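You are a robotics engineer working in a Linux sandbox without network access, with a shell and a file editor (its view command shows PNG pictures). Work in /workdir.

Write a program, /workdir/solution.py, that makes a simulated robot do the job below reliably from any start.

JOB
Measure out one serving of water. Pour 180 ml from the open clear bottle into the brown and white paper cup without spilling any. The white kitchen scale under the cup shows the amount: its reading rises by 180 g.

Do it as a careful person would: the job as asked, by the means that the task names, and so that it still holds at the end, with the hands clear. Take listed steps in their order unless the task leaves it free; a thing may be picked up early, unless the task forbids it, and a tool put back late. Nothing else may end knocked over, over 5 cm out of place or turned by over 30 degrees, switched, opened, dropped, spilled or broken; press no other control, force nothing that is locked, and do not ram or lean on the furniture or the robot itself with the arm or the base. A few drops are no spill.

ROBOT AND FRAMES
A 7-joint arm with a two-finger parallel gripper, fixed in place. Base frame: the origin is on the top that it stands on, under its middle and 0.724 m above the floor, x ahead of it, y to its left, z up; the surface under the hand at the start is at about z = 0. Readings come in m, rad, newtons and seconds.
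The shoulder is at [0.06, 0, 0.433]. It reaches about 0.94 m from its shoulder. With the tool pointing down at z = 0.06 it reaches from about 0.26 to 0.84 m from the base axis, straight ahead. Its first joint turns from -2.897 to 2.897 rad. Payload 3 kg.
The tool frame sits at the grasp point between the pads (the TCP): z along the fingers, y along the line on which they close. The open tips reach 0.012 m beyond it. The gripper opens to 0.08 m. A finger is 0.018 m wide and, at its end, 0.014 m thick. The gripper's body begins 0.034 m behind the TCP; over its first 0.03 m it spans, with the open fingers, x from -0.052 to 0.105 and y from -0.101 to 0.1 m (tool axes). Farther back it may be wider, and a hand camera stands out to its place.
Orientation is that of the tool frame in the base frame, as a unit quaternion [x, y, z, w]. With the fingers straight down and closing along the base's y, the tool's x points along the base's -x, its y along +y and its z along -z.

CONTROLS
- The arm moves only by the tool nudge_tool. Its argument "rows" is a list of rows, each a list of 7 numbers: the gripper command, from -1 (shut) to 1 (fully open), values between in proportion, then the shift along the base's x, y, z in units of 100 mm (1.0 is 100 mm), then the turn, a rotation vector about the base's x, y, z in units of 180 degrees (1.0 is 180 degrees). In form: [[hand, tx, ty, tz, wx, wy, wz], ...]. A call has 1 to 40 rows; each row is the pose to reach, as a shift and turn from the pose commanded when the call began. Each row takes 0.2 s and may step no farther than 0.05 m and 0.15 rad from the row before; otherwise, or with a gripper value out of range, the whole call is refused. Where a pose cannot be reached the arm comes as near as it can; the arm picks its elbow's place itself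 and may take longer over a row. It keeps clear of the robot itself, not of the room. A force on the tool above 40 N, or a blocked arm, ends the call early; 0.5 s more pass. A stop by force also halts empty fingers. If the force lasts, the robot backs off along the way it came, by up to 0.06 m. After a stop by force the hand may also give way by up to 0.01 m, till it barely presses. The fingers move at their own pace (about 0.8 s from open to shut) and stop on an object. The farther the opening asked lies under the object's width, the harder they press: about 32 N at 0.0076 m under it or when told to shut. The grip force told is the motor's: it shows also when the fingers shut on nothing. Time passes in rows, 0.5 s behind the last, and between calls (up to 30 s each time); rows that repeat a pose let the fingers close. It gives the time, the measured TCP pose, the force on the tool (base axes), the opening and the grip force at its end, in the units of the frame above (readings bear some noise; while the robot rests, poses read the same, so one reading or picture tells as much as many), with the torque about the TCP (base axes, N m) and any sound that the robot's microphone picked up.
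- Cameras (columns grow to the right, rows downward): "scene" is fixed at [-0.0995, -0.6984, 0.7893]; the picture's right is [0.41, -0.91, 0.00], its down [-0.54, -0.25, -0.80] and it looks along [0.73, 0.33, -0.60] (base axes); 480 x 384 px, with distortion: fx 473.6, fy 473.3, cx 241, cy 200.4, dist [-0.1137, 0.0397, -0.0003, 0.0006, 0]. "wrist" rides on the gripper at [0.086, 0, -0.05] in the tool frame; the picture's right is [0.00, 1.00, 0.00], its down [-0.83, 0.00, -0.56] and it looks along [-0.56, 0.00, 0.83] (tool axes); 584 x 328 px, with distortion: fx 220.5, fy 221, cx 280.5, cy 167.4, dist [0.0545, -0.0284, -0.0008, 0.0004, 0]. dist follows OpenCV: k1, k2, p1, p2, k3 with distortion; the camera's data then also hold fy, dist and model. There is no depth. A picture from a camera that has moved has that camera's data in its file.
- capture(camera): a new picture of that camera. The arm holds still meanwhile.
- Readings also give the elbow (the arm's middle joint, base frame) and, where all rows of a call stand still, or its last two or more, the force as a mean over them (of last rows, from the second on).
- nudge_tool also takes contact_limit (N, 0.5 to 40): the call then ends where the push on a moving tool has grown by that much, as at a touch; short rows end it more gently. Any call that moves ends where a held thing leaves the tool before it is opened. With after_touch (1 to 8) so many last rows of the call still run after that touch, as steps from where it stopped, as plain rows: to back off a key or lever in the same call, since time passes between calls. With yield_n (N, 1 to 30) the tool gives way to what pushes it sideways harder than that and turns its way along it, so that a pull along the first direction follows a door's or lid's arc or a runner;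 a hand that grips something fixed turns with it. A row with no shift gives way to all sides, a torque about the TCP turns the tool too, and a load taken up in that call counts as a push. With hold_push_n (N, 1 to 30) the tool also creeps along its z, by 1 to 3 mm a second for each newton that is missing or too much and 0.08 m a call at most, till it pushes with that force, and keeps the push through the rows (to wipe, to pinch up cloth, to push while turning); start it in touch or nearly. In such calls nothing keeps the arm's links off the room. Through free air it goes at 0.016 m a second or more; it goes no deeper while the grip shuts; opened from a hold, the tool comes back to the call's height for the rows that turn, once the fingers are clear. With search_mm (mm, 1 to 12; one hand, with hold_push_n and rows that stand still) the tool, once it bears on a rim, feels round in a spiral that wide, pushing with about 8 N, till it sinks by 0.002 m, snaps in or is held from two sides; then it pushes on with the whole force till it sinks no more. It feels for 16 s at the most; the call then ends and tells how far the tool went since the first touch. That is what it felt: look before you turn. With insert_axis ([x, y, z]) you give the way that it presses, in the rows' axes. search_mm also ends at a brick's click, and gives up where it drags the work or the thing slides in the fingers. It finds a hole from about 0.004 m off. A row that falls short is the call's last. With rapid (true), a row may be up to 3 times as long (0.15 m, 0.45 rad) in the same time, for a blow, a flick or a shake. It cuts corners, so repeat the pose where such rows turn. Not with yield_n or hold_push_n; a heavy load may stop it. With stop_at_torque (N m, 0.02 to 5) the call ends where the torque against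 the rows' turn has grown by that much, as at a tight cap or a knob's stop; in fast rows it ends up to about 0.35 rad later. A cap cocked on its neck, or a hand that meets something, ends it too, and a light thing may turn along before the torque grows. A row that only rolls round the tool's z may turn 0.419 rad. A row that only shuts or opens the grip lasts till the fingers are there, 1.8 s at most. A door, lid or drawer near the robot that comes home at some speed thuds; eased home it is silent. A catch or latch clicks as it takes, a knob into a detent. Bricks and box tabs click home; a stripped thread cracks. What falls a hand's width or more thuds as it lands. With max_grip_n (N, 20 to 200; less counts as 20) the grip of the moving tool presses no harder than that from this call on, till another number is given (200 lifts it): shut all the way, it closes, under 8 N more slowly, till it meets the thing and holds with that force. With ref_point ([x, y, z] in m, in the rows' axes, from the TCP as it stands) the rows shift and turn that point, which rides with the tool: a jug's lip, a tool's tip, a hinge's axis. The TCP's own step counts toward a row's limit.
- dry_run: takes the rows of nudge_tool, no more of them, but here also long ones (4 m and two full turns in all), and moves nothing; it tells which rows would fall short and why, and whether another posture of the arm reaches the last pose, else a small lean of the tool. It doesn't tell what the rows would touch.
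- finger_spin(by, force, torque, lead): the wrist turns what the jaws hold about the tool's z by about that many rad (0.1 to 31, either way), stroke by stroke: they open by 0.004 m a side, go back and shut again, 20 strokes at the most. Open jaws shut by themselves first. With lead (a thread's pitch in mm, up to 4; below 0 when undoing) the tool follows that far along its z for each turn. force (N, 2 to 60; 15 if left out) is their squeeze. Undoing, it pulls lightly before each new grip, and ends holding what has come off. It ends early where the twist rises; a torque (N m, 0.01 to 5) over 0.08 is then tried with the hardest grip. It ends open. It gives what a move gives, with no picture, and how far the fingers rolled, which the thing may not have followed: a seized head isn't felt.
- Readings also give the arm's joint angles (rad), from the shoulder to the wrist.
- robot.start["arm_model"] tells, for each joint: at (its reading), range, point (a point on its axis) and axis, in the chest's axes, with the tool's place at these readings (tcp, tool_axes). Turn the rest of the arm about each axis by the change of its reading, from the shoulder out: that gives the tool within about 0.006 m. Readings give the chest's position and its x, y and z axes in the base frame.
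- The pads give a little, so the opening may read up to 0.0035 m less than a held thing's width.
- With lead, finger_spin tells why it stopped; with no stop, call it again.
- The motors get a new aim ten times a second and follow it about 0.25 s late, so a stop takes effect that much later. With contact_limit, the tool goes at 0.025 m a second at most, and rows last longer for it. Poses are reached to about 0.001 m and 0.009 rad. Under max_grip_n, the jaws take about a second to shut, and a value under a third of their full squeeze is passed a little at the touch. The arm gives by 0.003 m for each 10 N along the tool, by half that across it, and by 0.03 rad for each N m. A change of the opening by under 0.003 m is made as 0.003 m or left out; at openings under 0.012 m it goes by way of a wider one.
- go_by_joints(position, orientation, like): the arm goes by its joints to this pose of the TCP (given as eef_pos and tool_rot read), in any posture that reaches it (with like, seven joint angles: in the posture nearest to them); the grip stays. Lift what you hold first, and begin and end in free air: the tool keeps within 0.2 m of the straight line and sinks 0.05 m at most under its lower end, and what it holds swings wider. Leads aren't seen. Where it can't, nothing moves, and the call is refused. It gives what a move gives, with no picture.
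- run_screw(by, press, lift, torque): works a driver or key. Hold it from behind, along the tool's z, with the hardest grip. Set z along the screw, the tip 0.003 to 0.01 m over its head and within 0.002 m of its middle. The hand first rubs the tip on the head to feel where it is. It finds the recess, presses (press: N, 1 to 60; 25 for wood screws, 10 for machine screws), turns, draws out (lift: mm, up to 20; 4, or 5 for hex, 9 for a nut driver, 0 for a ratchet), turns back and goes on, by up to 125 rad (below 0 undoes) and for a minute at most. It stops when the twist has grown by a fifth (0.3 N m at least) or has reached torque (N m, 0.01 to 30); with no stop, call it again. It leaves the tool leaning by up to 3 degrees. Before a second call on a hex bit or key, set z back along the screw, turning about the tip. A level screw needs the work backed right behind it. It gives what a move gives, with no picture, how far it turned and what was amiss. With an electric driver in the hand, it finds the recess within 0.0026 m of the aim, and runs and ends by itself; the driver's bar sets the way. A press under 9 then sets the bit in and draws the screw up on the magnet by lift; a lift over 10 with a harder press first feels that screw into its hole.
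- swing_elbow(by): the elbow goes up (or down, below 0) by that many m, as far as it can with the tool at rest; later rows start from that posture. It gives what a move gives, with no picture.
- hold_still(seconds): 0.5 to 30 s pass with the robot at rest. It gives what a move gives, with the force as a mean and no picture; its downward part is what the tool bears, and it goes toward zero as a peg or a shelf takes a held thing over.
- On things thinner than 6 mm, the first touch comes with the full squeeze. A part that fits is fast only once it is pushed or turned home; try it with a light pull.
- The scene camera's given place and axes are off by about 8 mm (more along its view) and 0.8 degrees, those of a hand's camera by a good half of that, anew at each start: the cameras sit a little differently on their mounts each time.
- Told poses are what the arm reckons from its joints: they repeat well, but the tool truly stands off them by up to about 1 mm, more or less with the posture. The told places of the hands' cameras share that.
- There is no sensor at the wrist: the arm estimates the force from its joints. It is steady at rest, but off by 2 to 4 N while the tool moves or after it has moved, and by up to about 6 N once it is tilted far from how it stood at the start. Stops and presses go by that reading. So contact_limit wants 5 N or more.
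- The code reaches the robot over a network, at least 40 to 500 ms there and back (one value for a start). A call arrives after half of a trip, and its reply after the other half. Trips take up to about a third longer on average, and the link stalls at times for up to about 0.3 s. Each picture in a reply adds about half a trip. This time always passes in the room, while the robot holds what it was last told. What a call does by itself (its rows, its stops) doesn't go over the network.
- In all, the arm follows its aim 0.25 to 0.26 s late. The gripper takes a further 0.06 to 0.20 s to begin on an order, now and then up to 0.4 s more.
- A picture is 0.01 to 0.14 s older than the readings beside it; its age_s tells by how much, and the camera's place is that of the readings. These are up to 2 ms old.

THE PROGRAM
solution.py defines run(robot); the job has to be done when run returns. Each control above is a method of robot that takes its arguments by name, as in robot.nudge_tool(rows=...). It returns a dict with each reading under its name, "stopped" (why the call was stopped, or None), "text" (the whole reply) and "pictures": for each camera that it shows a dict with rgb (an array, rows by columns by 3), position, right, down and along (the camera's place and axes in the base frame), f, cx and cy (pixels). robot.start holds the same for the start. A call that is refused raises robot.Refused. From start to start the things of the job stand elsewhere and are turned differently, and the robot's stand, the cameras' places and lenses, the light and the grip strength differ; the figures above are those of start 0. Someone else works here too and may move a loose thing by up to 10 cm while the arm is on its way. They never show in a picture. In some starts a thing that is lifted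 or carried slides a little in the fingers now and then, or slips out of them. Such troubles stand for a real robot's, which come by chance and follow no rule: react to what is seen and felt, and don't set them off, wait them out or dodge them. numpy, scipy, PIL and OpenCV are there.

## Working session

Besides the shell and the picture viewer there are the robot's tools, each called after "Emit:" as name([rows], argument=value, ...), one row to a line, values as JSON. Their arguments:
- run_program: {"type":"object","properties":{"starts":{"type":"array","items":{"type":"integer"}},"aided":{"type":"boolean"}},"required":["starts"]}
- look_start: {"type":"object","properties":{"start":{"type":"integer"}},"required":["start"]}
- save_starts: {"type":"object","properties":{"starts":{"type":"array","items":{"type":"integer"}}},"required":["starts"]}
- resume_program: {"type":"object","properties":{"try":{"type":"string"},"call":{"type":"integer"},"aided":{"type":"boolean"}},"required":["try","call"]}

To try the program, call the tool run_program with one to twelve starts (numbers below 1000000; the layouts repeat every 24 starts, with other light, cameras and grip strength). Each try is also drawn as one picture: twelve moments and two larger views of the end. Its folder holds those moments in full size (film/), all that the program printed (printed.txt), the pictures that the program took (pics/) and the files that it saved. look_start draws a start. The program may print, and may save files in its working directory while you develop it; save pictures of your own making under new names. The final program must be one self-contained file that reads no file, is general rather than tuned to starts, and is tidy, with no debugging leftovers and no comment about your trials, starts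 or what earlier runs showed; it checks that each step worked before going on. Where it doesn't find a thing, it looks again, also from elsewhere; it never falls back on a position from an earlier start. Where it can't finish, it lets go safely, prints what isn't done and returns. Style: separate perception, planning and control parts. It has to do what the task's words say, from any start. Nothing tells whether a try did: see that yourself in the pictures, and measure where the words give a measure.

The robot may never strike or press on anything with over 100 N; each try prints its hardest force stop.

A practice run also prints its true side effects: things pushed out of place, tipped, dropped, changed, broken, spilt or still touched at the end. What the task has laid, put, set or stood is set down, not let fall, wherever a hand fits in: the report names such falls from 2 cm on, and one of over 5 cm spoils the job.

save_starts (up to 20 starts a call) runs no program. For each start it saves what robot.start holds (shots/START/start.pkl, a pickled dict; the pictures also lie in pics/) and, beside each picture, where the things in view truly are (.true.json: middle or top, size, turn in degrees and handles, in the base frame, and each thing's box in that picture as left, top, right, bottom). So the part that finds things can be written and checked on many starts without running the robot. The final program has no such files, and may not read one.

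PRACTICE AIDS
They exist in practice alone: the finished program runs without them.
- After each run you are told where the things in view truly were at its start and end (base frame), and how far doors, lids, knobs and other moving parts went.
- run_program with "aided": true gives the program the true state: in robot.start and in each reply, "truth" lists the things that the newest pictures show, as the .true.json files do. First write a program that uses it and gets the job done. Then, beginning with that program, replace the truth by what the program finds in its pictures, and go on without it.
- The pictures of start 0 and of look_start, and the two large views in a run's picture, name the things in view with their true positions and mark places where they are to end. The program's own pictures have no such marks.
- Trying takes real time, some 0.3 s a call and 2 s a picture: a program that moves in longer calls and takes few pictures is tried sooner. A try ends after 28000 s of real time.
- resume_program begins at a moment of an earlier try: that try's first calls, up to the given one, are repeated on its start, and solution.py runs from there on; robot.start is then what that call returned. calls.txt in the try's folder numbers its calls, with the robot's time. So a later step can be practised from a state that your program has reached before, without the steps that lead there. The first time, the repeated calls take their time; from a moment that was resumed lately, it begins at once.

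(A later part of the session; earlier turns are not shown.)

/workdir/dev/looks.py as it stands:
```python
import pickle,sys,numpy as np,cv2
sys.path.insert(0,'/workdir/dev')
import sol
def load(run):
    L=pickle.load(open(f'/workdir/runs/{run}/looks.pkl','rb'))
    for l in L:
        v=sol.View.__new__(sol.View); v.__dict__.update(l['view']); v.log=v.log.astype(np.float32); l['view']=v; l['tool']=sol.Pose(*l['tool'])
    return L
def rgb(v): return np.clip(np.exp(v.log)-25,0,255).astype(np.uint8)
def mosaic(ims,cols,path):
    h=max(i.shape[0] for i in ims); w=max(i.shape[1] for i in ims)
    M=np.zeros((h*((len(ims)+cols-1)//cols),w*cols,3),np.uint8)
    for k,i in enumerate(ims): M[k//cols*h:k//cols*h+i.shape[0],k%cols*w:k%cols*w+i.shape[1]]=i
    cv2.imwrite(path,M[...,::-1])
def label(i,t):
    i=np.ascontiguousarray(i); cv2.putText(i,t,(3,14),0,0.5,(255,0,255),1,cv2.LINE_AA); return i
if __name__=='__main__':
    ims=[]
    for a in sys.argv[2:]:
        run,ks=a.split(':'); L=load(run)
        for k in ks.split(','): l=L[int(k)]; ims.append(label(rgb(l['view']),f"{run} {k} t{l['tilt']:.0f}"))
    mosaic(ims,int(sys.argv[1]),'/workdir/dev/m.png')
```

Emit:
run_program(starts=[10,14,22,3,25,31,44,61], aided=false)

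```text
start 10: the program ran to its end; ended at 125 s after 125 calls; force stops 0; side effects: none; picture: runs/009_start10/film.png
truly, at the start (base frame, m): water bottle middle [0.369, -0.276, 0.107], turned 19.0 degrees; paper cup middle [0.659, -0.647, 0.074], turned -45.0 degrees
truly, at the end (base frame, m): water bottle middle [0.368, -0.275, 0.107], turned 20.0 degrees; paper cup middle [0.659, -0.647, 0.074], turned -45.0 degrees; hand gel cap middle [0.593, -0.368, 0.081], turned -25.0 degrees; hand gel bottle middle [0.593, -0.368, 0.04], turned -25.0 degrees; tablet middle [0.682, -0.317, 0.077], turned -73.0 degrees; reversi disc middle [0.527, -0.108, 0.057], turned -32.0 degrees; tablet stand middle [0.683, -0.317, 0.051], turned -73.0 degrees; reversi disc middle [0.556, -0.075, 0.057], turned -69.0 degrees; reversi disc middle [0.525, -0.048, 0.057], turned -52.0 degrees; reversi disc middle [0.586, -0.047, 0.057], turned -106.0 degrees; reversi disc middle [0.554, -0.021, 0.057], turned -143.0 degrees
truly, parts that move: bell plunger slides from 0 (shut) to 5 (open) mm: -0 at the start, -0 to -0 on the way, -0 at the end; kitchen scale tare button slides from 0 (shut) to 2 (open) mm: -0 at the start, -0 to -0 on the way, -0 at the end
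Poured 179 g of 180 g.

start 14: the program ran to its end; ended at 116 s after 106 calls; force stops 0; side effects: none; picture: runs/009_start14/film.png
truly, at the start (base frame, m): water bottle middle [0.33, -0.323, 0.107], turned 138.0 degrees; paper cup middle [0.659, -0.647, 0.074], turned -45.0 degrees; reversi disc middle [0.527, -0.108, 0.057], turned -32.0 degrees; reversi disc middle [0.556, -0.075, 0.057], turned -69.0 degrees; reversi disc middle [0.496, -0.079, 0.057], turned 59.0 degrees; reversi disc middle [0.525, -0.048, 0.057], turned -52.0 degrees; reversi disc middle [0.498, -0.136, 0.057], turned 133.0 degrees; reversi disc middle [0.465, -0.106, 0.057], turned 96.0 degrees; reversi disc middle [0.586, -0.047, 0.057], turned -106.0 degrees; reversi disc middle [0.554, -0.021, 0.057], turned -143.0 degrees; reversi disc middle [0.465, -0.045, 0.057], turned -89.0 degrees; reversi disc middle [0.494, -0.019, 0.057], turned -163.0 degrees; reversi disc middle [0.435, -0.079, 0.057], turned 22.0 degrees; reversi disc middle [0.527, 0.011, 0.057], turned 49.0 degrees; reversi disc middle [0.612, -0.02, 0.057], turned -180.0 degrees; reversi disc middle [0.583, 0.006, 0.057], turned 143.0 degrees
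truly, at the end (base frame, m): water bottle middle [0.329, -0.328, 0.107], turned 140.0 degrees; paper cup middle [0.659, -0.647, 0.074], turned -45.0 degrees; hand gel cap middle [0.593, -0.368, 0.081], turned -25.0 degrees; tablet middle [0.682, -0.317, 0.077], turned -73.0 degrees; tablet stand middle [0.683, -0.317, 0.051], turned -73.0 degrees; reversi disc middle [0.527, -0.108, 0.057], turned -32.0 degrees
truly, parts that move: bell plunger slides from 0 (shut) to 5 (open) mm: -0 at the start, -0 to -0 on the way, -0 at the end; kitchen scale tare button slides from 0 (shut) to 2 (open) mm: -0 at the start, -0 to -0 on the way, -0 at the end
Poured 178 g of 180 g.

start 22: the program ran to its end; ended at 106 s after 104 calls; force stops 0; side effects: none; picture: runs/009_start22/film.png
truly, at the start (base frame, m): water bottle middle [0.748, 0.079, 0.107], turned 96.0 degrees; paper cup middle [0.974, 0.008, 0.074], turned 0.0 degrees; reversi disc middle [0.454, 0.254, 0.057], turned 141.0 degrees; reversi disc middle [0.499, 0.255, 0.057], turned 178.0 degrees; reversi disc middle [0.413, 0.251, 0.057], turned 67.0 degrees; reversi disc middle [0.37, 0.254, 0.057], turned 30.0 degrees; reversi disc middle [0.457, 0.295, 0.057], turned 104.0 degrees; reversi disc middle [0.499, 0.296, 0.057], turned 13.0 degrees; reversi disc middle [0.411, 0.297, 0.057], turned -44.0 degrees; reversi disc middle [0.328, 0.251, 0.057], turned -81.0 degrees; reversi disc middle [0.369, 0.295, 0.057], turned -155.0 degrees; reversi disc middle [0.455, 0.337, 0.057], turned -7.0 degrees; reversi disc middle [0.413, 0.336, 0.057], turned -118.0 degrees; reversi disc middle [0.497, 0.34, 0.057], turned -24.0 degrees; reversi disc middle [0.33, 0.294, 0.057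], turned 131.0 degrees; reversi disc middle [0.289, 0.252, 0.057], turned 168.0 degrees
truly, at the end (base frame, m): water bottle middle [0.757, 0.077, 0.107], turned 96.0 degrees; paper cup middle [0.974, 0.008, 0.074], turned 0.0 degrees; hand gel cap middle [0.73, 0.158, 0.081], turned 20.0 degrees; hand gel bottle middle [0.73, 0.158, 0.04], turned 20.0 degrees; tablet middle [0.756, 0.258, 0.077], turned -28.0 degrees; tablet stand middle [0.757, 0.259, 0.051], turned -28.0 degrees; reversi disc middle [0.499, 0.255, 0.057], turned 178.0 degrees; reversi disc middle [0.499, 0.296, 0.057], turned 13.0 degrees; reversi disc middle [0.454, 0.254, 0.057], turned 141.0 degrees
truly, parts that move: bell plunger slides from 0 (shut) to 5 (open) mm: -0 at the start, -0 to -0 on the way, -0 at the end; tablet volume minus key slides from 0 (shut) to 1 (open) mm: -0 at the start, -0 to -0 on the way, -0 at the end; tablet volume plus key slides from 0 (shut) to 1 (open) mm: -0 at the start, -0 to -0 on the way, -0 at the end; kitchen scale tare button slides from 0 (shut) to 2 (open) mm: -0 at the start, -0 to -0 on the way, -0 at the end; tablet power key slides from 0 (shut) to 1 (open) mm: -0 at the start, -0 to -0 on the way, -0 at the end
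Poured 178 g of 180 g.

start 3: the program ran to its end; ended at 108 s after 110 calls; force stops 0; side effects: none; picture: runs/009_start3/film.png
truly, at the start (base frame, m): water bottle middle [0.554, -0.435, 0.107], turned -148.0 degrees; paper cup middle [0.659, -0.647, 0.074], turned -45.0 degrees; hand gel cap middle [0.593, -0.368, 0.081], turned -25.0 degrees; hand gel bottle middle [0.593, -0.368, 0.04], turned -25.0 degrees
truly, at the end (base frame, m): water bottle middle [0.552, -0.433, 0.107], turned -149.0 degrees; paper cup middle [0.659, -0.647, 0.074], turned -45.0 degrees; hand gel cap middle [0.593, -0.368, 0.081], turned -25.0 degrees; tablet middle [0.682, -0.317, 0.077], turned -73.0 degrees; hand gel bottle middle [0.593, -0.368, 0.04], turned -25.0 degrees; tablet stand middle [0.683, -0.317, 0.051], turned -73.0 degrees; reversi disc middle [0.498, -0.136, 0.057], turned 133.0 degrees; reversi disc middle [0.527, -0.108, 0.057], turned -32.0 degrees; reversi disc middle [0.465, -0.106, 0.057], turned 96.0 degrees
truly, parts that move: bell plunger slides from 0 (shut) to 5 (open) mm: -0 at the start, -0 to -0 on the way, -0 at the end; tablet volume minus key slides from 0 (shut) to 1 (open) mm: -0 at the start, -0 to -0 on the way, -0 at the end; tablet power key slides from 0 (shut) to 1 (open) mm: -0 at the start, -0 to -0 on the way, -0 at the end; tablet volume plus key slides from 0 (shut) to 1 (open) mm: -0 at the start, -0 to -0 on the way, -0 at the end; kitchen scale tare button slides from 0 (shut) to 2 (open) mm: -0 at the start, -0 to -0 on the way, -0 at the end
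Poured 178 g of 180 g.

start 25: the program ran to its end; ended at 224 s after 195 calls; force stops 0; side effects: none; picture: runs/009_start25/film.png
truly, at the start (base frame, m): water bottle middle [0.358, -0.502, 0.107], turned -68.0 degrees; paper cup middle [0.659, -0.647, 0.074], turned -45.0 degrees
truly, at the end (base frame, m): water bottle middle [0.353, -0.472, 0.107], turned -58.0 degrees; paper cup middle [0.659, -0.647, 0.074], turned -45.0 degrees; hand gel cap middle [0.593, -0.368, 0.081], turned -25.0 degrees; hand gel bottle middle [0.593, -0.368, 0.04], turned -25.0 degrees
truly, parts that move: kitchen scale tare button slides from 0 (shut) to 2 (open) mm: -0 at the start, -0 to -0 on the way, -0 at the end; bell plunger slides from 0 (shut) to 5 (open) mm: -0 at the start, -0 to -0 on the way, -0 at the end
Attempt 1: the bottle has slid in the fingers.
Attempt 2: the bottle has slid in the fingers.
Attempt 3: the bottle has slid in the fingers.
Poured 178 g of 180 g.

start 31: the program ran to its end; ended at 123 s after 135 calls; force stops 0; side effects: none; picture: runs/009_start31/film.png
truly, at the start (base frame, m): water bottle middle [0.604, 0.032, 0.107], turned -155.0 degrees; paper cup middle [0.974, 0.008, 0.074], turned 0.0 degrees
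truly, at the end (base frame, m): water bottle middle [0.603, 0.033, 0.107], turned -154.0 degrees; paper cup middle [0.974, 0.008, 0.074], turned 0.0 degrees; hand gel cap middle [0.73, 0.158, 0.081], turned 20.0 degrees; hand gel bottle middle [0.73, 0.158, 0.04], turned 20.0 degrees; reversi disc middle [0.499, 0.255, 0.057], turned 178.0 degrees; reversi disc middle [0.454, 0.254, 0.057], turned 141.0 degrees; tablet middle [0.756, 0.258, 0.077], turned -28.0 degrees; reversi disc middle [0.499, 0.296, 0.057], turned 13.0 degrees; reversi disc middle [0.413, 0.251, 0.057], turned 67.0 degrees; reversi disc middle [0.457, 0.295, 0.057], turned 104.0 degrees; reversi disc middle [0.37, 0.254, 0.057], turned 30.0 degrees; reversi disc middle [0.411, 0.297, 0.057], turned -44.0 degrees; tablet stand middle [0.757, 0.259, 0.051], turned -28.0 degrees; reversi disc middle [0.497, 0.34, 0.057], turned -24.0 degrees; reversi disc middle [0.455, 0.337, 0.057], turned -7.0 degrees
truly, parts that move: kitchen scale tare button slides from 0 (shut) to 2 (open) mm: -0 at the start, -0 to -0 on the way, -0 at the end
Poured 180 g of 180 g.

start 44: the program ran to its end; ended at 118 s after 129 calls; force stops 0; side effects: none; picture: runs/009_start44/film.png
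truly, at the start (base frame, m): water bottle middle [0.74, 0.057, 0.107], turned -4.0 degrees; paper cup middle [0.974, 0.008, 0.074], turned 0.0 degrees; reversi disc middle [0.454, 0.254, 0.057], turned 141.0 degrees; reversi disc middle [0.499, 0.255, 0.057], turned 178.0 degrees; reversi disc middle [0.413, 0.251, 0.057], turned 67.0 degrees; reversi disc middle [0.37, 0.254, 0.057], turned 30.0 degrees
truly, at the end (base frame, m): water bottle middle [0.738, 0.057, 0.107], turned -4.0 degrees; paper cup middle [0.974, 0.008, 0.074], turned 0.0 degrees; hand gel cap middle [0.73, 0.158, 0.081], turned 20.0 degrees; tablet middle [0.756, 0.258, 0.077], turned -28.0 degrees; tablet stand middle [0.757, 0.259, 0.051], turned -28.0 degrees; reversi disc middle [0.499, 0.255, 0.057], turned 178.0 degrees; reversi disc middle [0.499, 0.296, 0.057], turned 13.0 degrees; reversi disc middle [0.454, 0.254, 0.057], turned 141.0 degrees
truly, parts that move: bell plunger slides from 0 (shut) to 5 (open) mm: -0 at the start, -0 to -0 on the way, -0 at the end; tablet volume minus key slides from 0 (shut) to 1 (open) mm: -0 at the start, -0 to -0 on the way, -0 at the end; kitchen scale tare button slides from 0 (shut) to 2 (open) mm: -0 at the start, -0 to -0 on the way, -0 at the end; tablet power key slides from 0 (shut) to 1 (open) mm: -0 at the start, -0 to -0 on the way, -0 at the end; tablet volume plus key slides from 0 (shut) to 1 (open) mm: -0 at the start, -0 to -0 on the way, -0 at the end
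Poured 181 g of 180 g.

start 61: the program ran to its end; ended at 130 s after 125 calls; force stops 0; side effects: none; picture: runs/009_start61/film.png
truly, at the start (base frame, m): water bottle middle [0.528, -0.52, 0.107], turned -9.0 degrees; paper cup middle [0.659, -0.647, 0.074], turned -45.0 degrees
truly, at the end (base frame, m): water bottle middle [0.525, -0.518, 0.107], turned -10.0 degrees; paper cup middle [0.659, -0.647, 0.074], turned -45.0 degrees; hand gel cap middle [0.593, -0.368, 0.081], turned -25.0 degrees; hand gel bottle middle [0.593, -0.368, 0.04], turned -25.0 degrees; tablet middle [0.682, -0.317, 0.077], turned -73.0 degrees; tablet stand middle [0.683, -0.317, 0.051], turned -73.0 degrees; kitchen scale middle [0.647, -0.66, 0.009], turned -45.0 degrees
truly, parts that move: bell plunger slides from 0 (shut) to 5 (open) mm: -0 at the start, -0 to -0 on the way, -0 at the end; kitchen scale tare button slides from 0 (shut) to 2 (open) mm: -0 at the start, -0 to -0 on the way, -0 at the end
Poured 180 g of 180 g.
```

```bash
cd /workdir && cat > dev/holdlog.py <<'EOF'
import sys,re
for run in sys.argv[1:]:
    print('==',run); last=None; cur=''
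    for l in open(f'runs/{run}/log.txt'):
        s=l.strip()
        m=re.match(r'([\d.]+) (follow|swing) (\w+) p (\[.*?\]) q .* w ([\d.]+) F (\[.*?\])(.*)',s)
        if m:
            cur=f"{m[1]} z={eval(m[4])[2]:.3f} w={m[5]} Fz={eval(m[6])[2]}"
            if m[3]=='False': print('   FAIL',cur,m[7][:300])
        elif s.startswith('look'): lk=s.split()[1]+' t'+s.split()[3][:4]
        elif s.startswith('find_ring'):
            r=eval(s[10:].split(' v ')[0]); v=s.split(' v ')[1]
            if r is None or last is None or max(abs(a-b) for a,b in zip(r,last))>0.0009:
                print(cur,'look',lk,None if r is None else [round(1e3*x,1) for x in r],v); last=r
        elif s.startswith(('find_bottle','plan_t')): print('     ',s[:110])
EOF
python3 dev/holdlog.py 009_start25 009_start22 009_start14
```

```text
== 009_start25
      find_bottle [0.356, -0.502, 0.0] v 0.65
      find_bottle [0.358, -0.502, 0.0] v 0.86
17.8 z=0.118 w=0.0799 Fz=1.0 look 2 t0.0 [83.0, 0.6, 42.2] 0.76
20.2 z=0.118 w=0.0799 Fz=-1.1 look 3 t0.0 [83.3, 0.1, 1.1] 0.67
22.3 z=0.118 w=0.061 Fz=-0.9 look 4 t0.0 [82.9, 0.8, 2.5] 0.67
23.8 z=0.133 w=0.0605 Fz=-4.4 look 5 t0.0 [81.7, 0.6, 0.4] 0.64
26.3 z=0.259 w=0.0605 Fz=-3.5 look 6 t0.0 None 0.39
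26.3 z=0.259 w=0.0605 Fz=-3.5 look 6 t0.0 [73.2, -3.6, -1.0] 0.54
28.2 z=0.188 w=0.0598 Fz=-2.3 look 9 t0.0 [72.0, -0.6, -0.5] 0.58
      find_bottle [0.3535, -0.4975, 0.0] v 0.82
      find_bottle [0.352, -0.496, 0.0] v 0.7
      find_bottle [0.354, -0.496, 0.0] v 0.82
62.2 z=0.118 w=0.0797 Fz=1.9 look 13 t0.0 [82.9, 1.6, 42.2] 0.77
64.4 z=0.118 w=0.0797 Fz=0.1 look 14 t0.0 [82.8, -0.2, 1.4] 0.66
66.5 z=0.119 w=0.0595 Fz=-0.1 look 15 t0.0 [82.3, 0.8, 3.2] 0.66
68.5 z=0.132 w=0.0602 Fz=-0.1 look 16 t0.0 None 0.08
68.5 z=0.132 w=0.0602 Fz=-0.1 look 16 t0.0 [69.2, -0.4, 2.4] 0.61
      find_bottle None v 0.11
      find_bottle [0.353, -0.473, 0.0] v 0.63
      find_bottle [0.356, -0.473, 0.0] v 0.8
100.1 z=0.118 w=0.0799 Fz=1.7 look 23 t0.0 [83.2, 1.1, 41.7] 0.77
102.3 z=0.118 w=0.0799 Fz=0.8 look 24 t0.0 [83.3, -0.1, 1.5] 0.68
104.7 z=0.118 w=0.0595 Fz=1.1 look 25 t0.0 [83.2, 0.9, 3.2] 0.67
106.8 z=0.133 w=0.0595 Fz=-2.4 look 26 t0.0 None 0.05
106.8 z=0.133 w=0.0595 Fz=-2.4 look 26 t0.0 [72.7, -0.1, 4.0] 0.64
      find_bottle [0.3541, -0.4728, 0.0] v 0.83
      find_bottle [0.353, -0.472, 0.0] v 0.65
      find_bottle [0.354, -0.473, 0.0] v 0.83
138.5 z=0.118 w=0.0799 Fz=1.6 look 33 t0.0 [83.4, 0.0, 42.0] 0.77
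140.8 z=0.117 w=0.0799 Fz=-1.3 look 34 t0.0 [83.4, 0.1, 2.3] 0.66
143.1 z=0.118 w=0.0595 Fz=1.8 look 35 t0.0 [82.3, 0.4, 3.8] 0.66
147.1 z=0.258 w=0.0595 Fz=-4.9 look 37 t0.0 [78.7, 0.4, 4.1] 0.65
      plan_tipping [[0.653, -0.648, 0.0], -1.389, -1.213, 0.349, 0.022, 0.008] v None
153.8 z=0.265 w=0.0595 Fz=-4.2 look 38 t28.0 [76.4, 0.6, 4.1] 0.66
205.6 z=0.264 w=0.0593 Fz=-0.8 look 78 t0.0 [75.3, 0.2, -1.1] 0.59
      find_bottle [0.3524, -0.4719, 0.0] v 0.86
== 009_start22
      find_bottle [0.755, 0.077, 0.0] v 0.51
      find_bottle [0.747, 0.08, 0.0] v 0.25
18.1 z=0.117 w=0.08 Fz=0.5 look 2 t0.0 [83.2, 1.8, 41.9] 0.79
20.7 z=0.117 w=0.08 Fz=-0.7 look 3 t0.0 [83.2, -0.2, 2.1] 0.69
23.1 z=0.117 w=0.0594 Fz=1.8 look 4 t0.0 [82.8, 1.0, 4.1] 0.69
      plan_tipping [[0.978, 0.002, 0.0], -0.558, -0.451, 0.262, 0.017, 0.015] v None
40.2 z=0.139 w=0.0595 Fz=-4.0 look 9 t66.0 [77.4, 0.9, -0.6] 0.6
55.6 z=0.157 w=0.0595 Fz=-3.5 look 22 t85.5 [77.0, 1.4, 0.8] 0.51
58.0 z=0.158 w=0.0595 Fz=-3.8 look 24 t86.5 [77.3, 0.9, -0.4] 0.53
71.8 z=0.167 w=0.0594 Fz=-2.4 look 36 t92.2 [77.1, 1.4, 0.6] 0.49
74.2 z=0.168 w=0.0594 Fz=-2.7 look 38 t92.7 [77.2, 1.0, -0.4] 0.5
87.3 z=0.263 w=0.0594 Fz=-2.5 look 41 t0.0 [74.8, 0.6, 1.9] 0.56
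      find_bottle [0.7556, 0.0783, 0.0] v 0.86
== 009_start14
      find_bottle [0.329, -0.322, 0.0] v 0.62
      find_bottle [0.331, -0.323, 0.0] v 0.76
18.5 z=0.117 w=0.0801 Fz=-1.0 look 2 t0.0 [83.0, 0.4, 41.7] 0.75
21.3 z=0.117 w=0.0801 Fz=-1.5 look 3 t0.0 [83.3, 0.1, 0.2] 0.65
28.9 z=0.257 w=0.0612 Fz=-5.1 look 6 t0.0 [83.0, 0.6, 1.1] 0.66
      plan_tipping [[0.651, -0.644, 0.0], -1.388, -1.282, 0.262, 0.017, 0.015] v None
39.3 z=0.184 w=0.059 Fz=-4.0 look 8 t42.0 [82.7, 0.9, 4.5] 0.68
94.6 z=0.257 w=0.0587 Fz=-3.1 look 42 t0.0 [79.0, 0.8, 2.8] 0.64
      find_bottle [0.3297, -0.3279, 0.0] v 0.7
```

View /workdir/runs/009_start25/film.png

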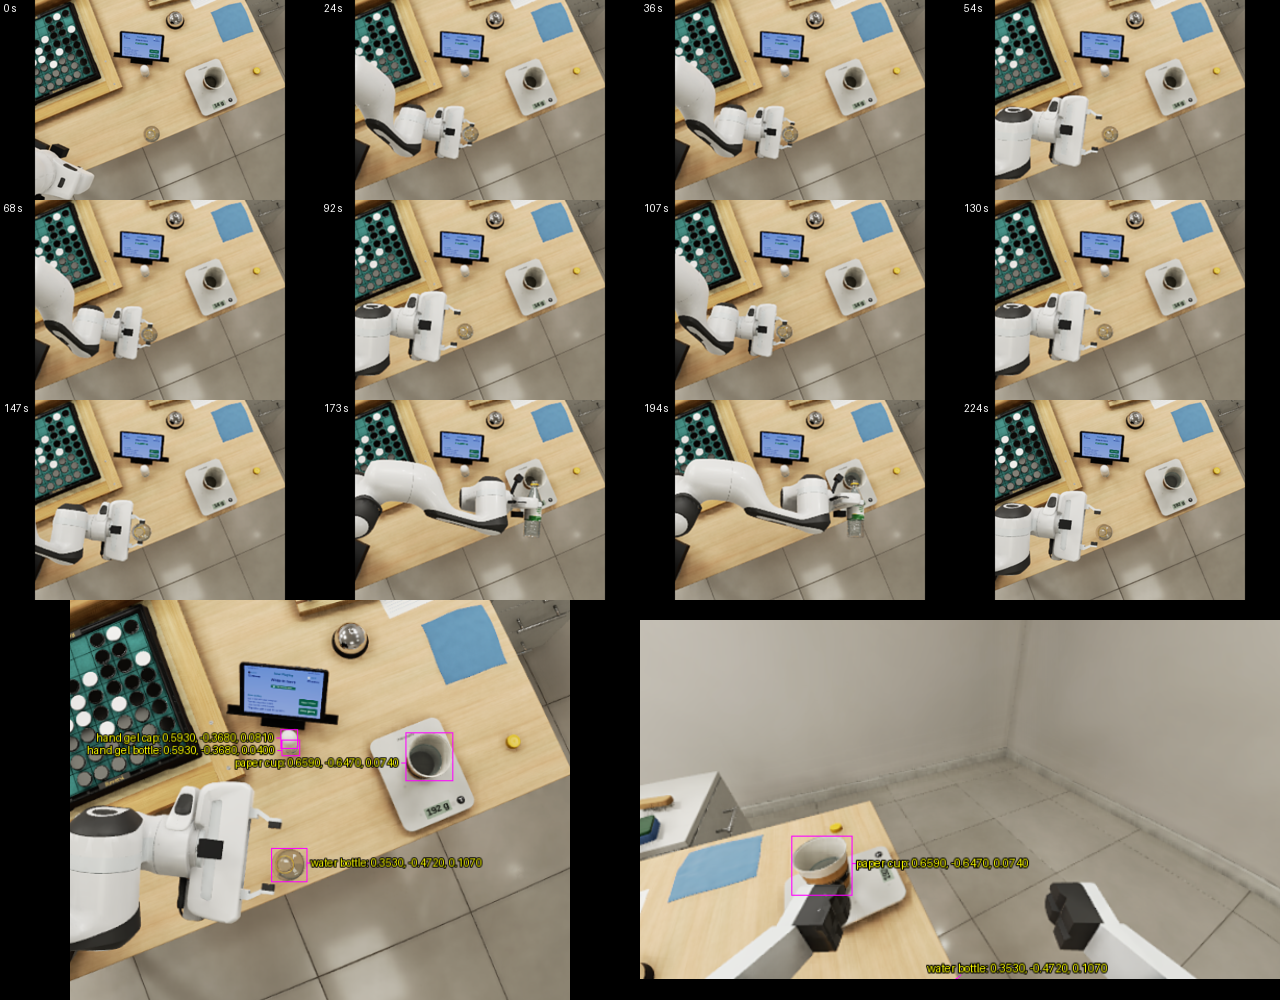

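```bash
cd /workdir && awk '$1+0>=26 && $1+0<=44 || $1+0>=66 && $1+0<=83 {p=1} $1+0>44 && $1+0<66 || $1+0>83 {p=0} p' runs/009_start25/log.txt | sed 's/ q \[[^]]*\]//' | cut -c1-140; python3 dev/looks.py 4 009_start25:4,6,9,10,15,16,19,20
```

```text
26.3 follow True p [0.3551, -0.4975, 0.2592] w 0.0605 F [0.3, 2.1, -3.5]  
  look 6 tilt 0.0 cpu 2.8
    find_ring None v 0.39
    find_ring [0.0732, -0.0036, -0.001] v 0.54
  look 7 tilt 0.0 cpu 2.9
    find_ring [0.073, -0.0038, -0.0008] v 0.54
    find_ring [0.073, -0.0038, -0.0008] v 0.54
  look 8 tilt 0.0 cpu 3.0
    find_ring [0.073, -0.0036, -0.0008] v 0.54
    find_ring [0.073, -0.0036, -0.0008] v 0.54
28.2 follow True p [0.3552, -0.4976, 0.1877] w 0.0598 F [0.0, 1.6, -2.3]  
  look 9 tilt 0.0 cpu 3.1
    find_ring [0.072, -0.0006, -0.0005] v 0.58
29.5 follow True p [0.3556, -0.4978, 0.1397] w 0.0598 F [0.6, -0.6, -1.0]  
30.9 follow True p [0.3558, -0.498, 0.1288] w 0.0598 F [-0.2, 1.5, 4.2]  
33.9 follow True p [0.3557, -0.4981, 0.1288] w 0.0648 F [-0.1, 1.3, 1.8]  
35.8 follow True p [0.3557, -0.4981, 0.1288] w 0.0698 F [0.3, 1.4, 2.0]  
37.8 follow True p [0.3558, -0.4981, 0.1287] w 0.0797 F [0.3, 1.4, 2.1]  
39.2 follow True p [0.3463, -0.4631, 0.1271] w 0.0797 F [1.0, -0.3, 0.7]  
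41.1 follow True p [0.3457, -0.4632, 0.2799] w 0.0797 F [-1.5, 1.2, -1.3]  
  look 10 tilt 0.0 cpu 3.1
    find_bottle [0.3535, -0.4975, 0.0] v 0.82
42.6 follow True p [0.3486, -0.467, 0.3703] w 0.0797 F [0.9, 1.5, -0.7]  
66.5 follow True p [0.3527, -0.4942, 0.1186] w 0.0595 F [-0.1, 1.6, -0.1]  
  look 15 tilt 0.0 cpu 5.2
    find_ring [0.0823, 0.0008, 0.0032] v 0.66
68.5 follow True p [0.3518, -0.492, 0.1321] w 0.0602 F [0.5, 0.7, -0.1]  
  look 16 tilt 0.0 cpu 5.2
    find_ring None v 0.08
    find_ring [0.0692, -0.0004, 0.0024] v 0.61
  look 17 tilt 0.0 cpu 5.3
    find_ring [0.0687, -0.0002, 0.0026] v 0.62
  look 18 tilt 0.0 cpu 5.4
    find_ring [0.0689, -0.0002, 0.0023] v 0.62
  look 19 tilt 0.0 cpu 5.4
    find_ring [0.0689, -0.0002, 0.0021] v 0.62
70.0 follow True p [0.3517, -0.4926, 0.1325] w 0.0593 F [0.2, 1.7, 5.9]  
72.2 follow True p [0.3517, -0.4927, 0.1325] w 0.0643 F [-0.3, 1.2, 0.8]  
74.1 follow True p [0.3516, -0.4927, 0.1325] w 0.0691 F [-1.5, 1.4, 0.5]  
76.1 follow True p [0.3514, -0.4927, 0.1325] w 0.0799 F [-1.4, 1.8, 1.3]  
77.5 follow True p [0.3425, -0.4572, 0.1304] w 0.0799 F [-0.2, 0.3, -0.7]  
79.1 follow True p [0.3419, -0.4574, 0.28] w 0.0799 F [0.7, 1.9, -0.7]  
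  look 20 tilt 0.0 cpu 5.5
    find_bottle None v 0.11
80.5 follow True p [0.3485, -0.467, 0.3701] w 0.0799 F [0.2, 3.2, 0.0]  
```

View /workdir/dev/m.png

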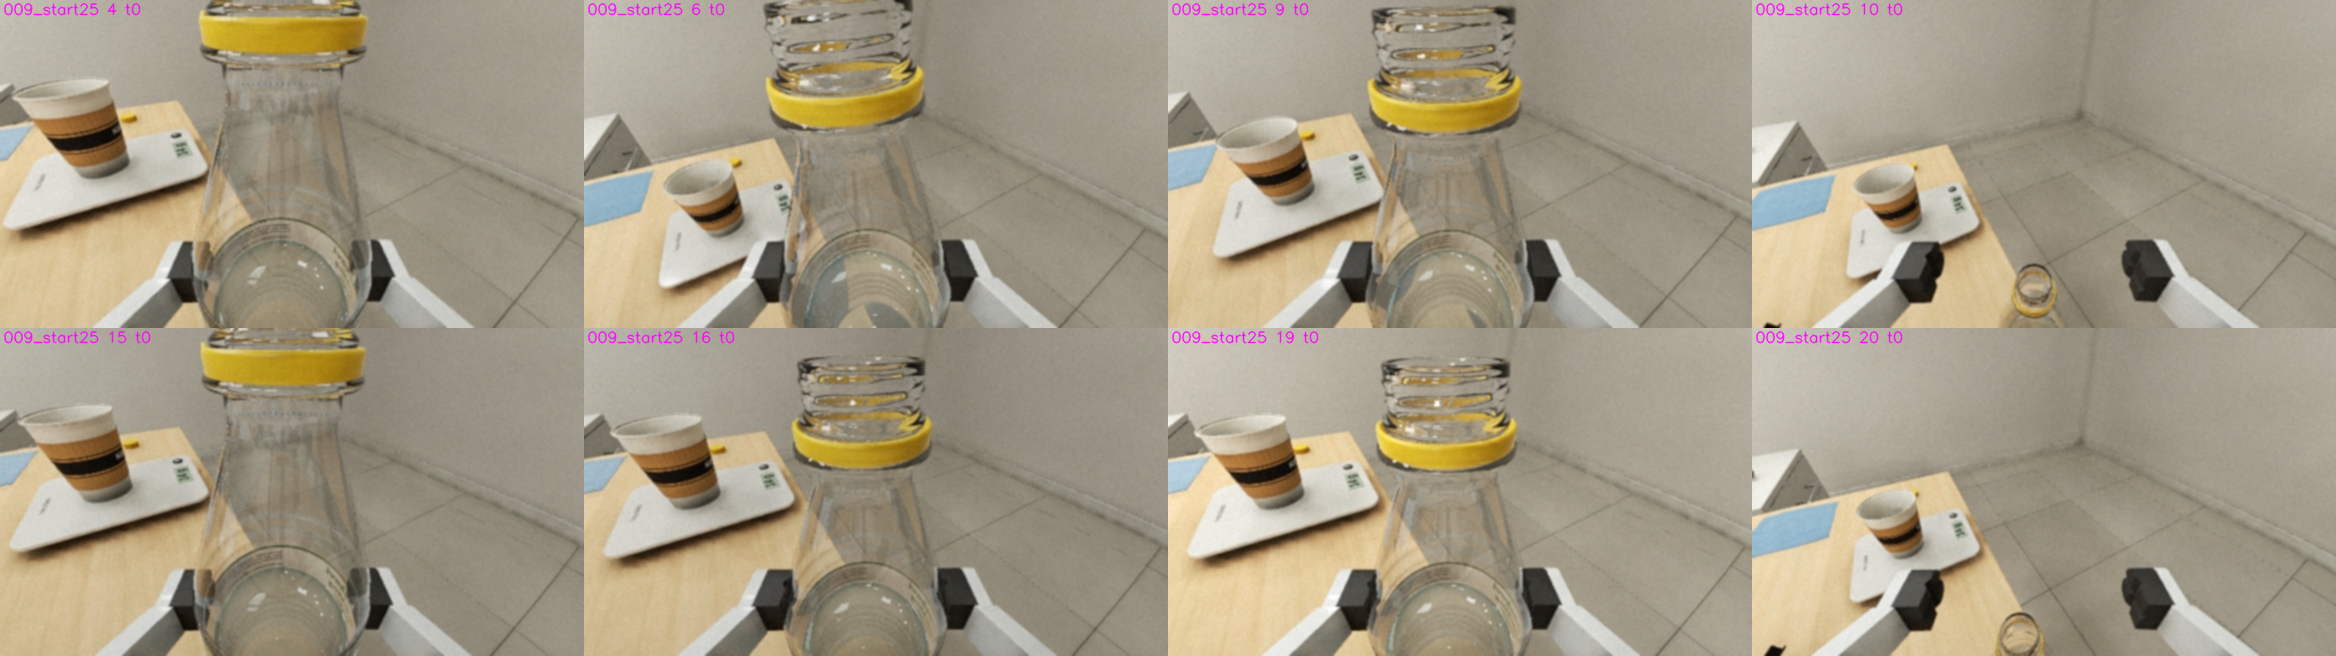

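```bash
cd /workdir && awk '$2>=62 && $2<=81' runs/009_start25/calls.txt | tr '\n' ';'; cat > solution.py <<'EOF'
import numpy as np
def show(tag,robot,r):
    c=robot.capture(camera='scene')
    b=[t for t in c['truth'] if t['name']=='water bottle']
    print(tag,r['time'],r['eef_pos'],r['wrist_force'],r['width'],r['grasp_force'],[{k:v for k,v in t.items() if k not in('name','box','size')} for t in b])
def run(robot):
    show('start',robot,robot.start)
    for w in (0.0643,0.0693,0.08):
        r=robot.nudge_tool(rows=[[w/0.04-1,0,0,0,0,0,0]]*6); show(w,robot,r)
    r=robot.nudge_tool(rows=[[1,-0.089*k/4,0.355*k/4,-0.02*k/4,0,0,0] for k in (1,2,3,4)]); show('back',robot,r)
    r=robot.nudge_tool(rows=[[1,0,0,0.3*k,0,0,0] for k in (1,2,3,4,5)]); show('up',robot,r)
EOF
```

```text
35 62.2 s nudge_tool;36 62.2 s capture;37 63.1 s nudge_tool;38 64.4 s nudge_tool;39 64.5 s capture;40 66.5 s nudge_tool;41 66.6 s capture;42 68.5 s nudge_tool;43 68.5 s capture;44 68.7 s capture;45 68.8 s capture;46 69.0 s capture;47 70.0 s nudge_tool;48 72.2 s nudge_tool;49 74.1 s nudge_tool;50 76.1 s nudge_tool;51 77.5 s nudge_tool;52 79.1 s nudge_tool;53 79.1 s capture;54 80.5 s nudge_tool;
```

Emit:
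resume_program(try="009_start25", call=47, aided=true)

```text
start 25: the program ran to its end; ended at 80 s after 11 calls; force stops 0; side effects: none; picture: runs/010_start25/film.png
truly, at the start (base frame, m): water bottle middle [0.358, -0.502, 0.107], turned -68.0 degrees; paper cup middle [0.659, -0.647, 0.074], turned -45.0 degrees
truly, at the end (base frame, m): water bottle middle [0.352, -0.494, 0.107], turned -59.0 degrees; paper cup middle [0.659, -0.647, 0.074], turned -45.0 degrees; hand gel cap middle [0.593, -0.368, 0.081], turned -25.0 degrees; hand gel bottle middle [0.593, -0.368, 0.04], turned -25.0 degrees; reversi disc middle [0.498, -0.136, 0.057], turned 133.0 degrees; tablet middle [0.682, -0.317, 0.077], turned -73.0 degrees; reversi disc middle [0.465, -0.106, 0.057], turned 96.0 degrees; tablet stand middle [0.683, -0.317, 0.051], turned -73.0 degrees; reversi disc middle [0.435, -0.079, 0.057], turned 22.0 degrees
truly, parts that move: kitchen scale tare button slides from 0 (shut) to 2 (open) mm: -0 at the start, -0 to -0 on the way, -0 at the end
start 70.0 [0.3517, -0.4927, 0.1325] [0.2, 1.7, 5.9] 0.0593 19.1 [{'centre': [0.353, -0.494, 0.107], 'yaw': -59.0, 'tilt': 1, 'foot_top_z': [0.0, 0.214]}]
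0.0643 72.2 [0.3517, -0.492, 0.1311] [1.7, 0.9, 1.1] 0.0643 0.1 [{'centre': [0.352, -0.494, 0.107], 'yaw': -59.0, 'tilt': 0, 'foot_top_z': [0.0, 0.213]}]
0.0693 74.3 [0.3517, -0.492, 0.1311] [1.7, 0.8, 1.1] 0.0694 0.0 [{'centre': [0.352, -0.494, 0.107], 'yaw': -59.0, 'tilt': 0, 'foot_top_z': [0.0, 0.213]}]
0.08 76.4 [0.3517, -0.492, 0.1311] [1.7, 0.8, 1.0] 0.0799 0.1 [{'centre': [0.352, -0.494, 0.107], 'yaw': -59.0, 'tilt': 0, 'foot_top_z': [0.0, 0.213]}]
back 77.8 [0.3431, -0.4561, 0.1287] [1.4, 1.7, 1.6] 0.0799 0.0 [{'centre': [0.352, -0.494, 0.107], 'yaw': -59.0, 'tilt': 0, 'foot_top_z': [0.0, 0.213]}]
up 79.5 [0.3429, -0.4556, 0.2789] [0.2, 1.5, -1.6] 0.0799 0.0 [{'centre': [0.352, -0.494, 0.107], 'yaw': -59.0, 'tilt': 0, 'foot_top_z': [0.0, 0.213]}]
```

```bash
cd /workdir && cat > solution.py <<'EOF'
def show(tag,robot,r):
    c=robot.capture(camera='scene'); robot.capture(camera='wrist')
    b=[t for t in c['truth'] if t['name']=='water bottle']
    print(tag,r['time'],r['eef_pos'],r['wrist_force'],r['width'],r['grasp_force'],[{k:v for k,v in t.items() if k not in('name','box','size')} for t in b])
def run(robot):
    show('start',robot,robot.start); print(robot.start['text'][:500])
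    show('wait',robot,robot.hold_still(seconds=1))
    r=robot.nudge_tool(rows=[[1,0,0,0.3*k,0,0,0] for k in (1,2,3,4,5)]); show('up',robot,r)
EOF
```

```text
(no output)
```

Emit:
resume_program(try="009_start25", call=51, aided=true)

```text
start 25: the program ran to its end; ended at 81 s after 8 calls; force stops 0; side effects: none; picture: runs/011_start25/film.png
truly, at the start (base frame, m): water bottle middle [0.358, -0.502, 0.107], turned -68.0 degrees; paper cup middle [0.659, -0.647, 0.074], turned -45.0 degrees
truly, at the end (base frame, m): water bottle middle [0.356, -0.473, 0.107], turned -59.0 degrees; paper cup middle [0.659, -0.647, 0.074], turned -45.0 degrees; hand gel cap middle [0.593, -0.368, 0.081], turned -25.0 degrees; hand gel bottle middle [0.593, -0.368, 0.04], turned -25.0 degrees; tablet middle [0.682, -0.317, 0.077], turned -73.0 degrees; reversi disc middle [0.498, -0.136, 0.057], turned 133.0 degrees; reversi disc middle [0.465, -0.106, 0.057], turned 96.0 degrees; tablet stand middle [0.683, -0.317, 0.051], turned -73.0 degrees; reversi disc middle [0.435, -0.079, 0.057], turned 22.0 degrees
truly, parts that move: kitchen scale tare button slides from 0 (shut) to 2 (open) mm: -0 at the start, -0 to -0 on the way, -0 at the end
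start 77.5 [0.3424, -0.4573, 0.1305] [-0.2, 0.3, -0.7] 0.0799 0.1 [{'centre': [0.356, -0.473, 0.107], 'yaw': -59.0, 'tilt': 0, 'foot_top_z': [0.0, 0.213]}]
time: 77.5
eef_pos: [0.3424, -0.4573, 0.1305]
tool_rot: [0.563, -0.428, 0.563, 0.428]
wrist_force: [-0.2, 0.3, -0.7]
wrist_torque: [-0.24, 0.06, -0.16]
width: 0.0799
grasp_force: 0.1
joint angles: [-0.286, 0.86, -0.433, 2.386, -2.452, 1.403, 0.284]
elbow: [0.3269, -0.114, 0.582]
joints allow a turn about the tool's z of: [2.094, -4.538]
chest position: [-0.0, -0.0, 0.433]
chest axes: [[1.0, 0.0, 0.0], [0.0, 1.0, 0.0], [0.0, 0.0, 1.0]]
wait 79.2 [0.3423, -0.4573, 0.1308] [0.1, 0.9, -0.6] 0.0799 0.0 [{'centre': [0.356, -0.473, 0.107], 'yaw': -59.0, 'tilt': 0, 'foot_top_z': [0.0, 0.213]}]
up 81.0 [0.3422, -0.4568, 0.2812] [0.3, 1.6, -1.4] 0.0799 0.0 [{'centre': [0.356, -0.473, 0.107], 'yaw': -59.0, 'tilt': 0, 'foot_top_z': [0.0, 0.213]}]
```

```bash
cd /workdir && cat > solution.py <<'EOF'
def show(tag,robot,r):
    c=robot.capture(camera='scene'); robot.capture(camera='wrist')
    b=[t for t in c['truth'] if t['name']=='water bottle']
    print(tag,r['time'],r['eef_pos'],r['wrist_force'],r['wrist_torque'],r['width'],r['grasp_force'],[{k:v for k,v in t.items() if k in('centre','tilt','yaw')} for t in b])
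def run(robot):
    show('start',robot,robot.start)
    for k in range(6):
        r=robot.nudge_tool(rows=[[1,-0.015,0.058,0,0,0,0]]); show('back',robot,r)
EOF
```

```text
(no output)
```

Emit:
resume_program(try="009_start25", call=50, aided=true)

```text
start 25: the program ran to its end; ended at 82 s after 20 calls; force stops 0; side effects: none; picture: runs/012_start25/film.png
truly, at the start (base frame, m): water bottle middle [0.358, -0.502, 0.107], turned -68.0 degrees; paper cup middle [0.659, -0.647, 0.074], turned -45.0 degrees
truly, at the end (base frame, m): water bottle middle [0.36, -0.478, 0.107], turned -50.0 degrees; paper cup middle [0.659, -0.647, 0.074], turned -45.0 degrees; hand gel cap middle [0.593, -0.368, 0.081], turned -25.0 degrees; hand gel bottle middle [0.593, -0.368, 0.04], turned -25.0 degrees; reversi disc middle [0.498, -0.136, 0.057], turned 133.0 degrees; tablet middle [0.682, -0.317, 0.077], turned -73.0 degrees; tablet stand middle [0.683, -0.317, 0.051], turned -73.0 degrees; reversi disc middle [0.465, -0.106, 0.057], turned 96.0 degrees; kitchen scale middle [0.647, -0.66, 0.009], turned -45.0 degrees; reversi disc middle [0.435, -0.079, 0.057], turned 22.0 degrees; reversi disc middle [0.527, -0.108, 0.057], turned -32.0 degrees; reversi disc middle [0.496, -0.079, 0.057], turned 59.0 degrees; kitchen scale tare button middle [0.625, -0.76, 0.019], slid to -0.0 (shut 0.0, open 0.002); reversi disc middle [0.465, -0.045, 0.057], turned -89.0 degrees; reversi disc middle [0.556, -0.075, 0.057], turned -69.0 degrees
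truly, parts that move: kitchen scale tare button slides from 0 (shut) to 2 (open) mm: -0 at the start, -0 to -0 on the way, -0 at the end
start 76.1 [0.3514, -0.4928, 0.1325] [-1.4, 1.8, 1.3] [0.0, 0.17, -0.21] 0.0799 0.0 [{'centre': [0.359, -0.487, 0.107], 'yaw': -69.0, 'tilt': 1}]
back 77.0 [0.3501, -0.4878, 0.1324] [1.0, -2.2, 4.3] [-0.39, -0.1, -0.37] 0.0799 0.2 [{'centre': [0.358, -0.483, 0.107], 'yaw': -68.0, 'tilt': 0}]
back 78.1 [0.3493, -0.4802, 0.1301] [1.0, 0.0, 0.7] [-0.14, 0.11, -0.25] 0.0799 0.1 [{'centre': [0.36, -0.482, 0.107], 'yaw': -60.0, 'tilt': 0}]
back 79.1 [0.3478, -0.4739, 0.1311] [0.4, 0.5, 0.0] [-0.19, 0.04, -0.2] 0.0799 0.1 [{'centre': [0.36, -0.482, 0.107], 'yaw': -58.0, 'tilt': 0}]
back 80.0 [0.3465, -0.4688, 0.1307] [0.9, -0.7, 0.5] [-0.05, 0.1, -0.29] 0.0799 0.1 [{'centre': [0.36, -0.481, 0.107], 'yaw': -56.0, 'tilt': 0}]
back 81.0 [0.3445, -0.4626, 0.1307] [1.3, 0.4, 0.3] [-0.06, 0.17, -0.3] 0.0799 0.0 [{'centre': [0.36, -0.479, 0.107], 'yaw': -52.0, 'tilt': 0}]
back 82.0 [0.3428, -0.4572, 0.1309] [0.8, -0.1, 0.0] [-0.08, 0.16, -0.3] 0.0799 0.0 [{'centre': [0.36, -0.478, 0.107], 'yaw': -50.0, 'tilt': 0}]
```

```bash
cd /workdir && ls runs/012_start25/pics | tr '\n' ' '; python3 - <<'EOF'
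import cv2,glob,numpy as np
f=sorted(glob.glob('/workdir/runs/012_start25/pics/*wrist.png'))[-7:]
ims=[cv2.resize(cv2.imread(x)[20:328,140:420],None,fx=1.7,fy=1.7,interpolation=cv2.INTER_CUBIC) for x in f[:4]]
cv2.imwrite('/workdir/dev/m.png',np.hstack(ims))
EOF
python3 - <<'EOF'
import json,glob
for f in glob.glob('/workdir/shots/1/pics/*.true.json'):
    J=json.load(open(f)); J=J if isinstance(J,list) else J.get('things',J)
    print([t for t in J if t['name']=='water bottle'])
EOF
```

```text
064_scene.json 064_scene.png 065_wrist.json 065_wrist.png 067_scene.json 067_scene.png 068_wrist.json 068_wrist.png 070_scene.json 070_scene.png 071_wrist.json 071_wrist.png 073_scene.json 073_scene.png 074_wrist.json 074_wrist.png 076_scene.json 076_scene.png 077_wrist.json 077_wrist.png 079_scene.json 079_scene.png 080_wrist.json 080_wrist.png 082_scene.json 082_scene.png 083_wrist.json 083_wrist.png [{'name': 'water bottle', 'centre': [0.358, -0.502, 0.107], 'size': [0.064, 0.064, 0.213], 'yaw': -68.0, 'tilt': 0, 'foot_top_z': [0.0, 0.213], 'box': [219, 126, 258, 199]}]
[{'name': 'water bottle', 'centre': [0.358, -0.502, 0.107], 'size': [0.064, 0.064, 0.213], 'yaw': -68.0, 'tilt': 0, 'foot_top_z': [0.0, 0.213], 'box': [209, 233, 242, 265]}]
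```

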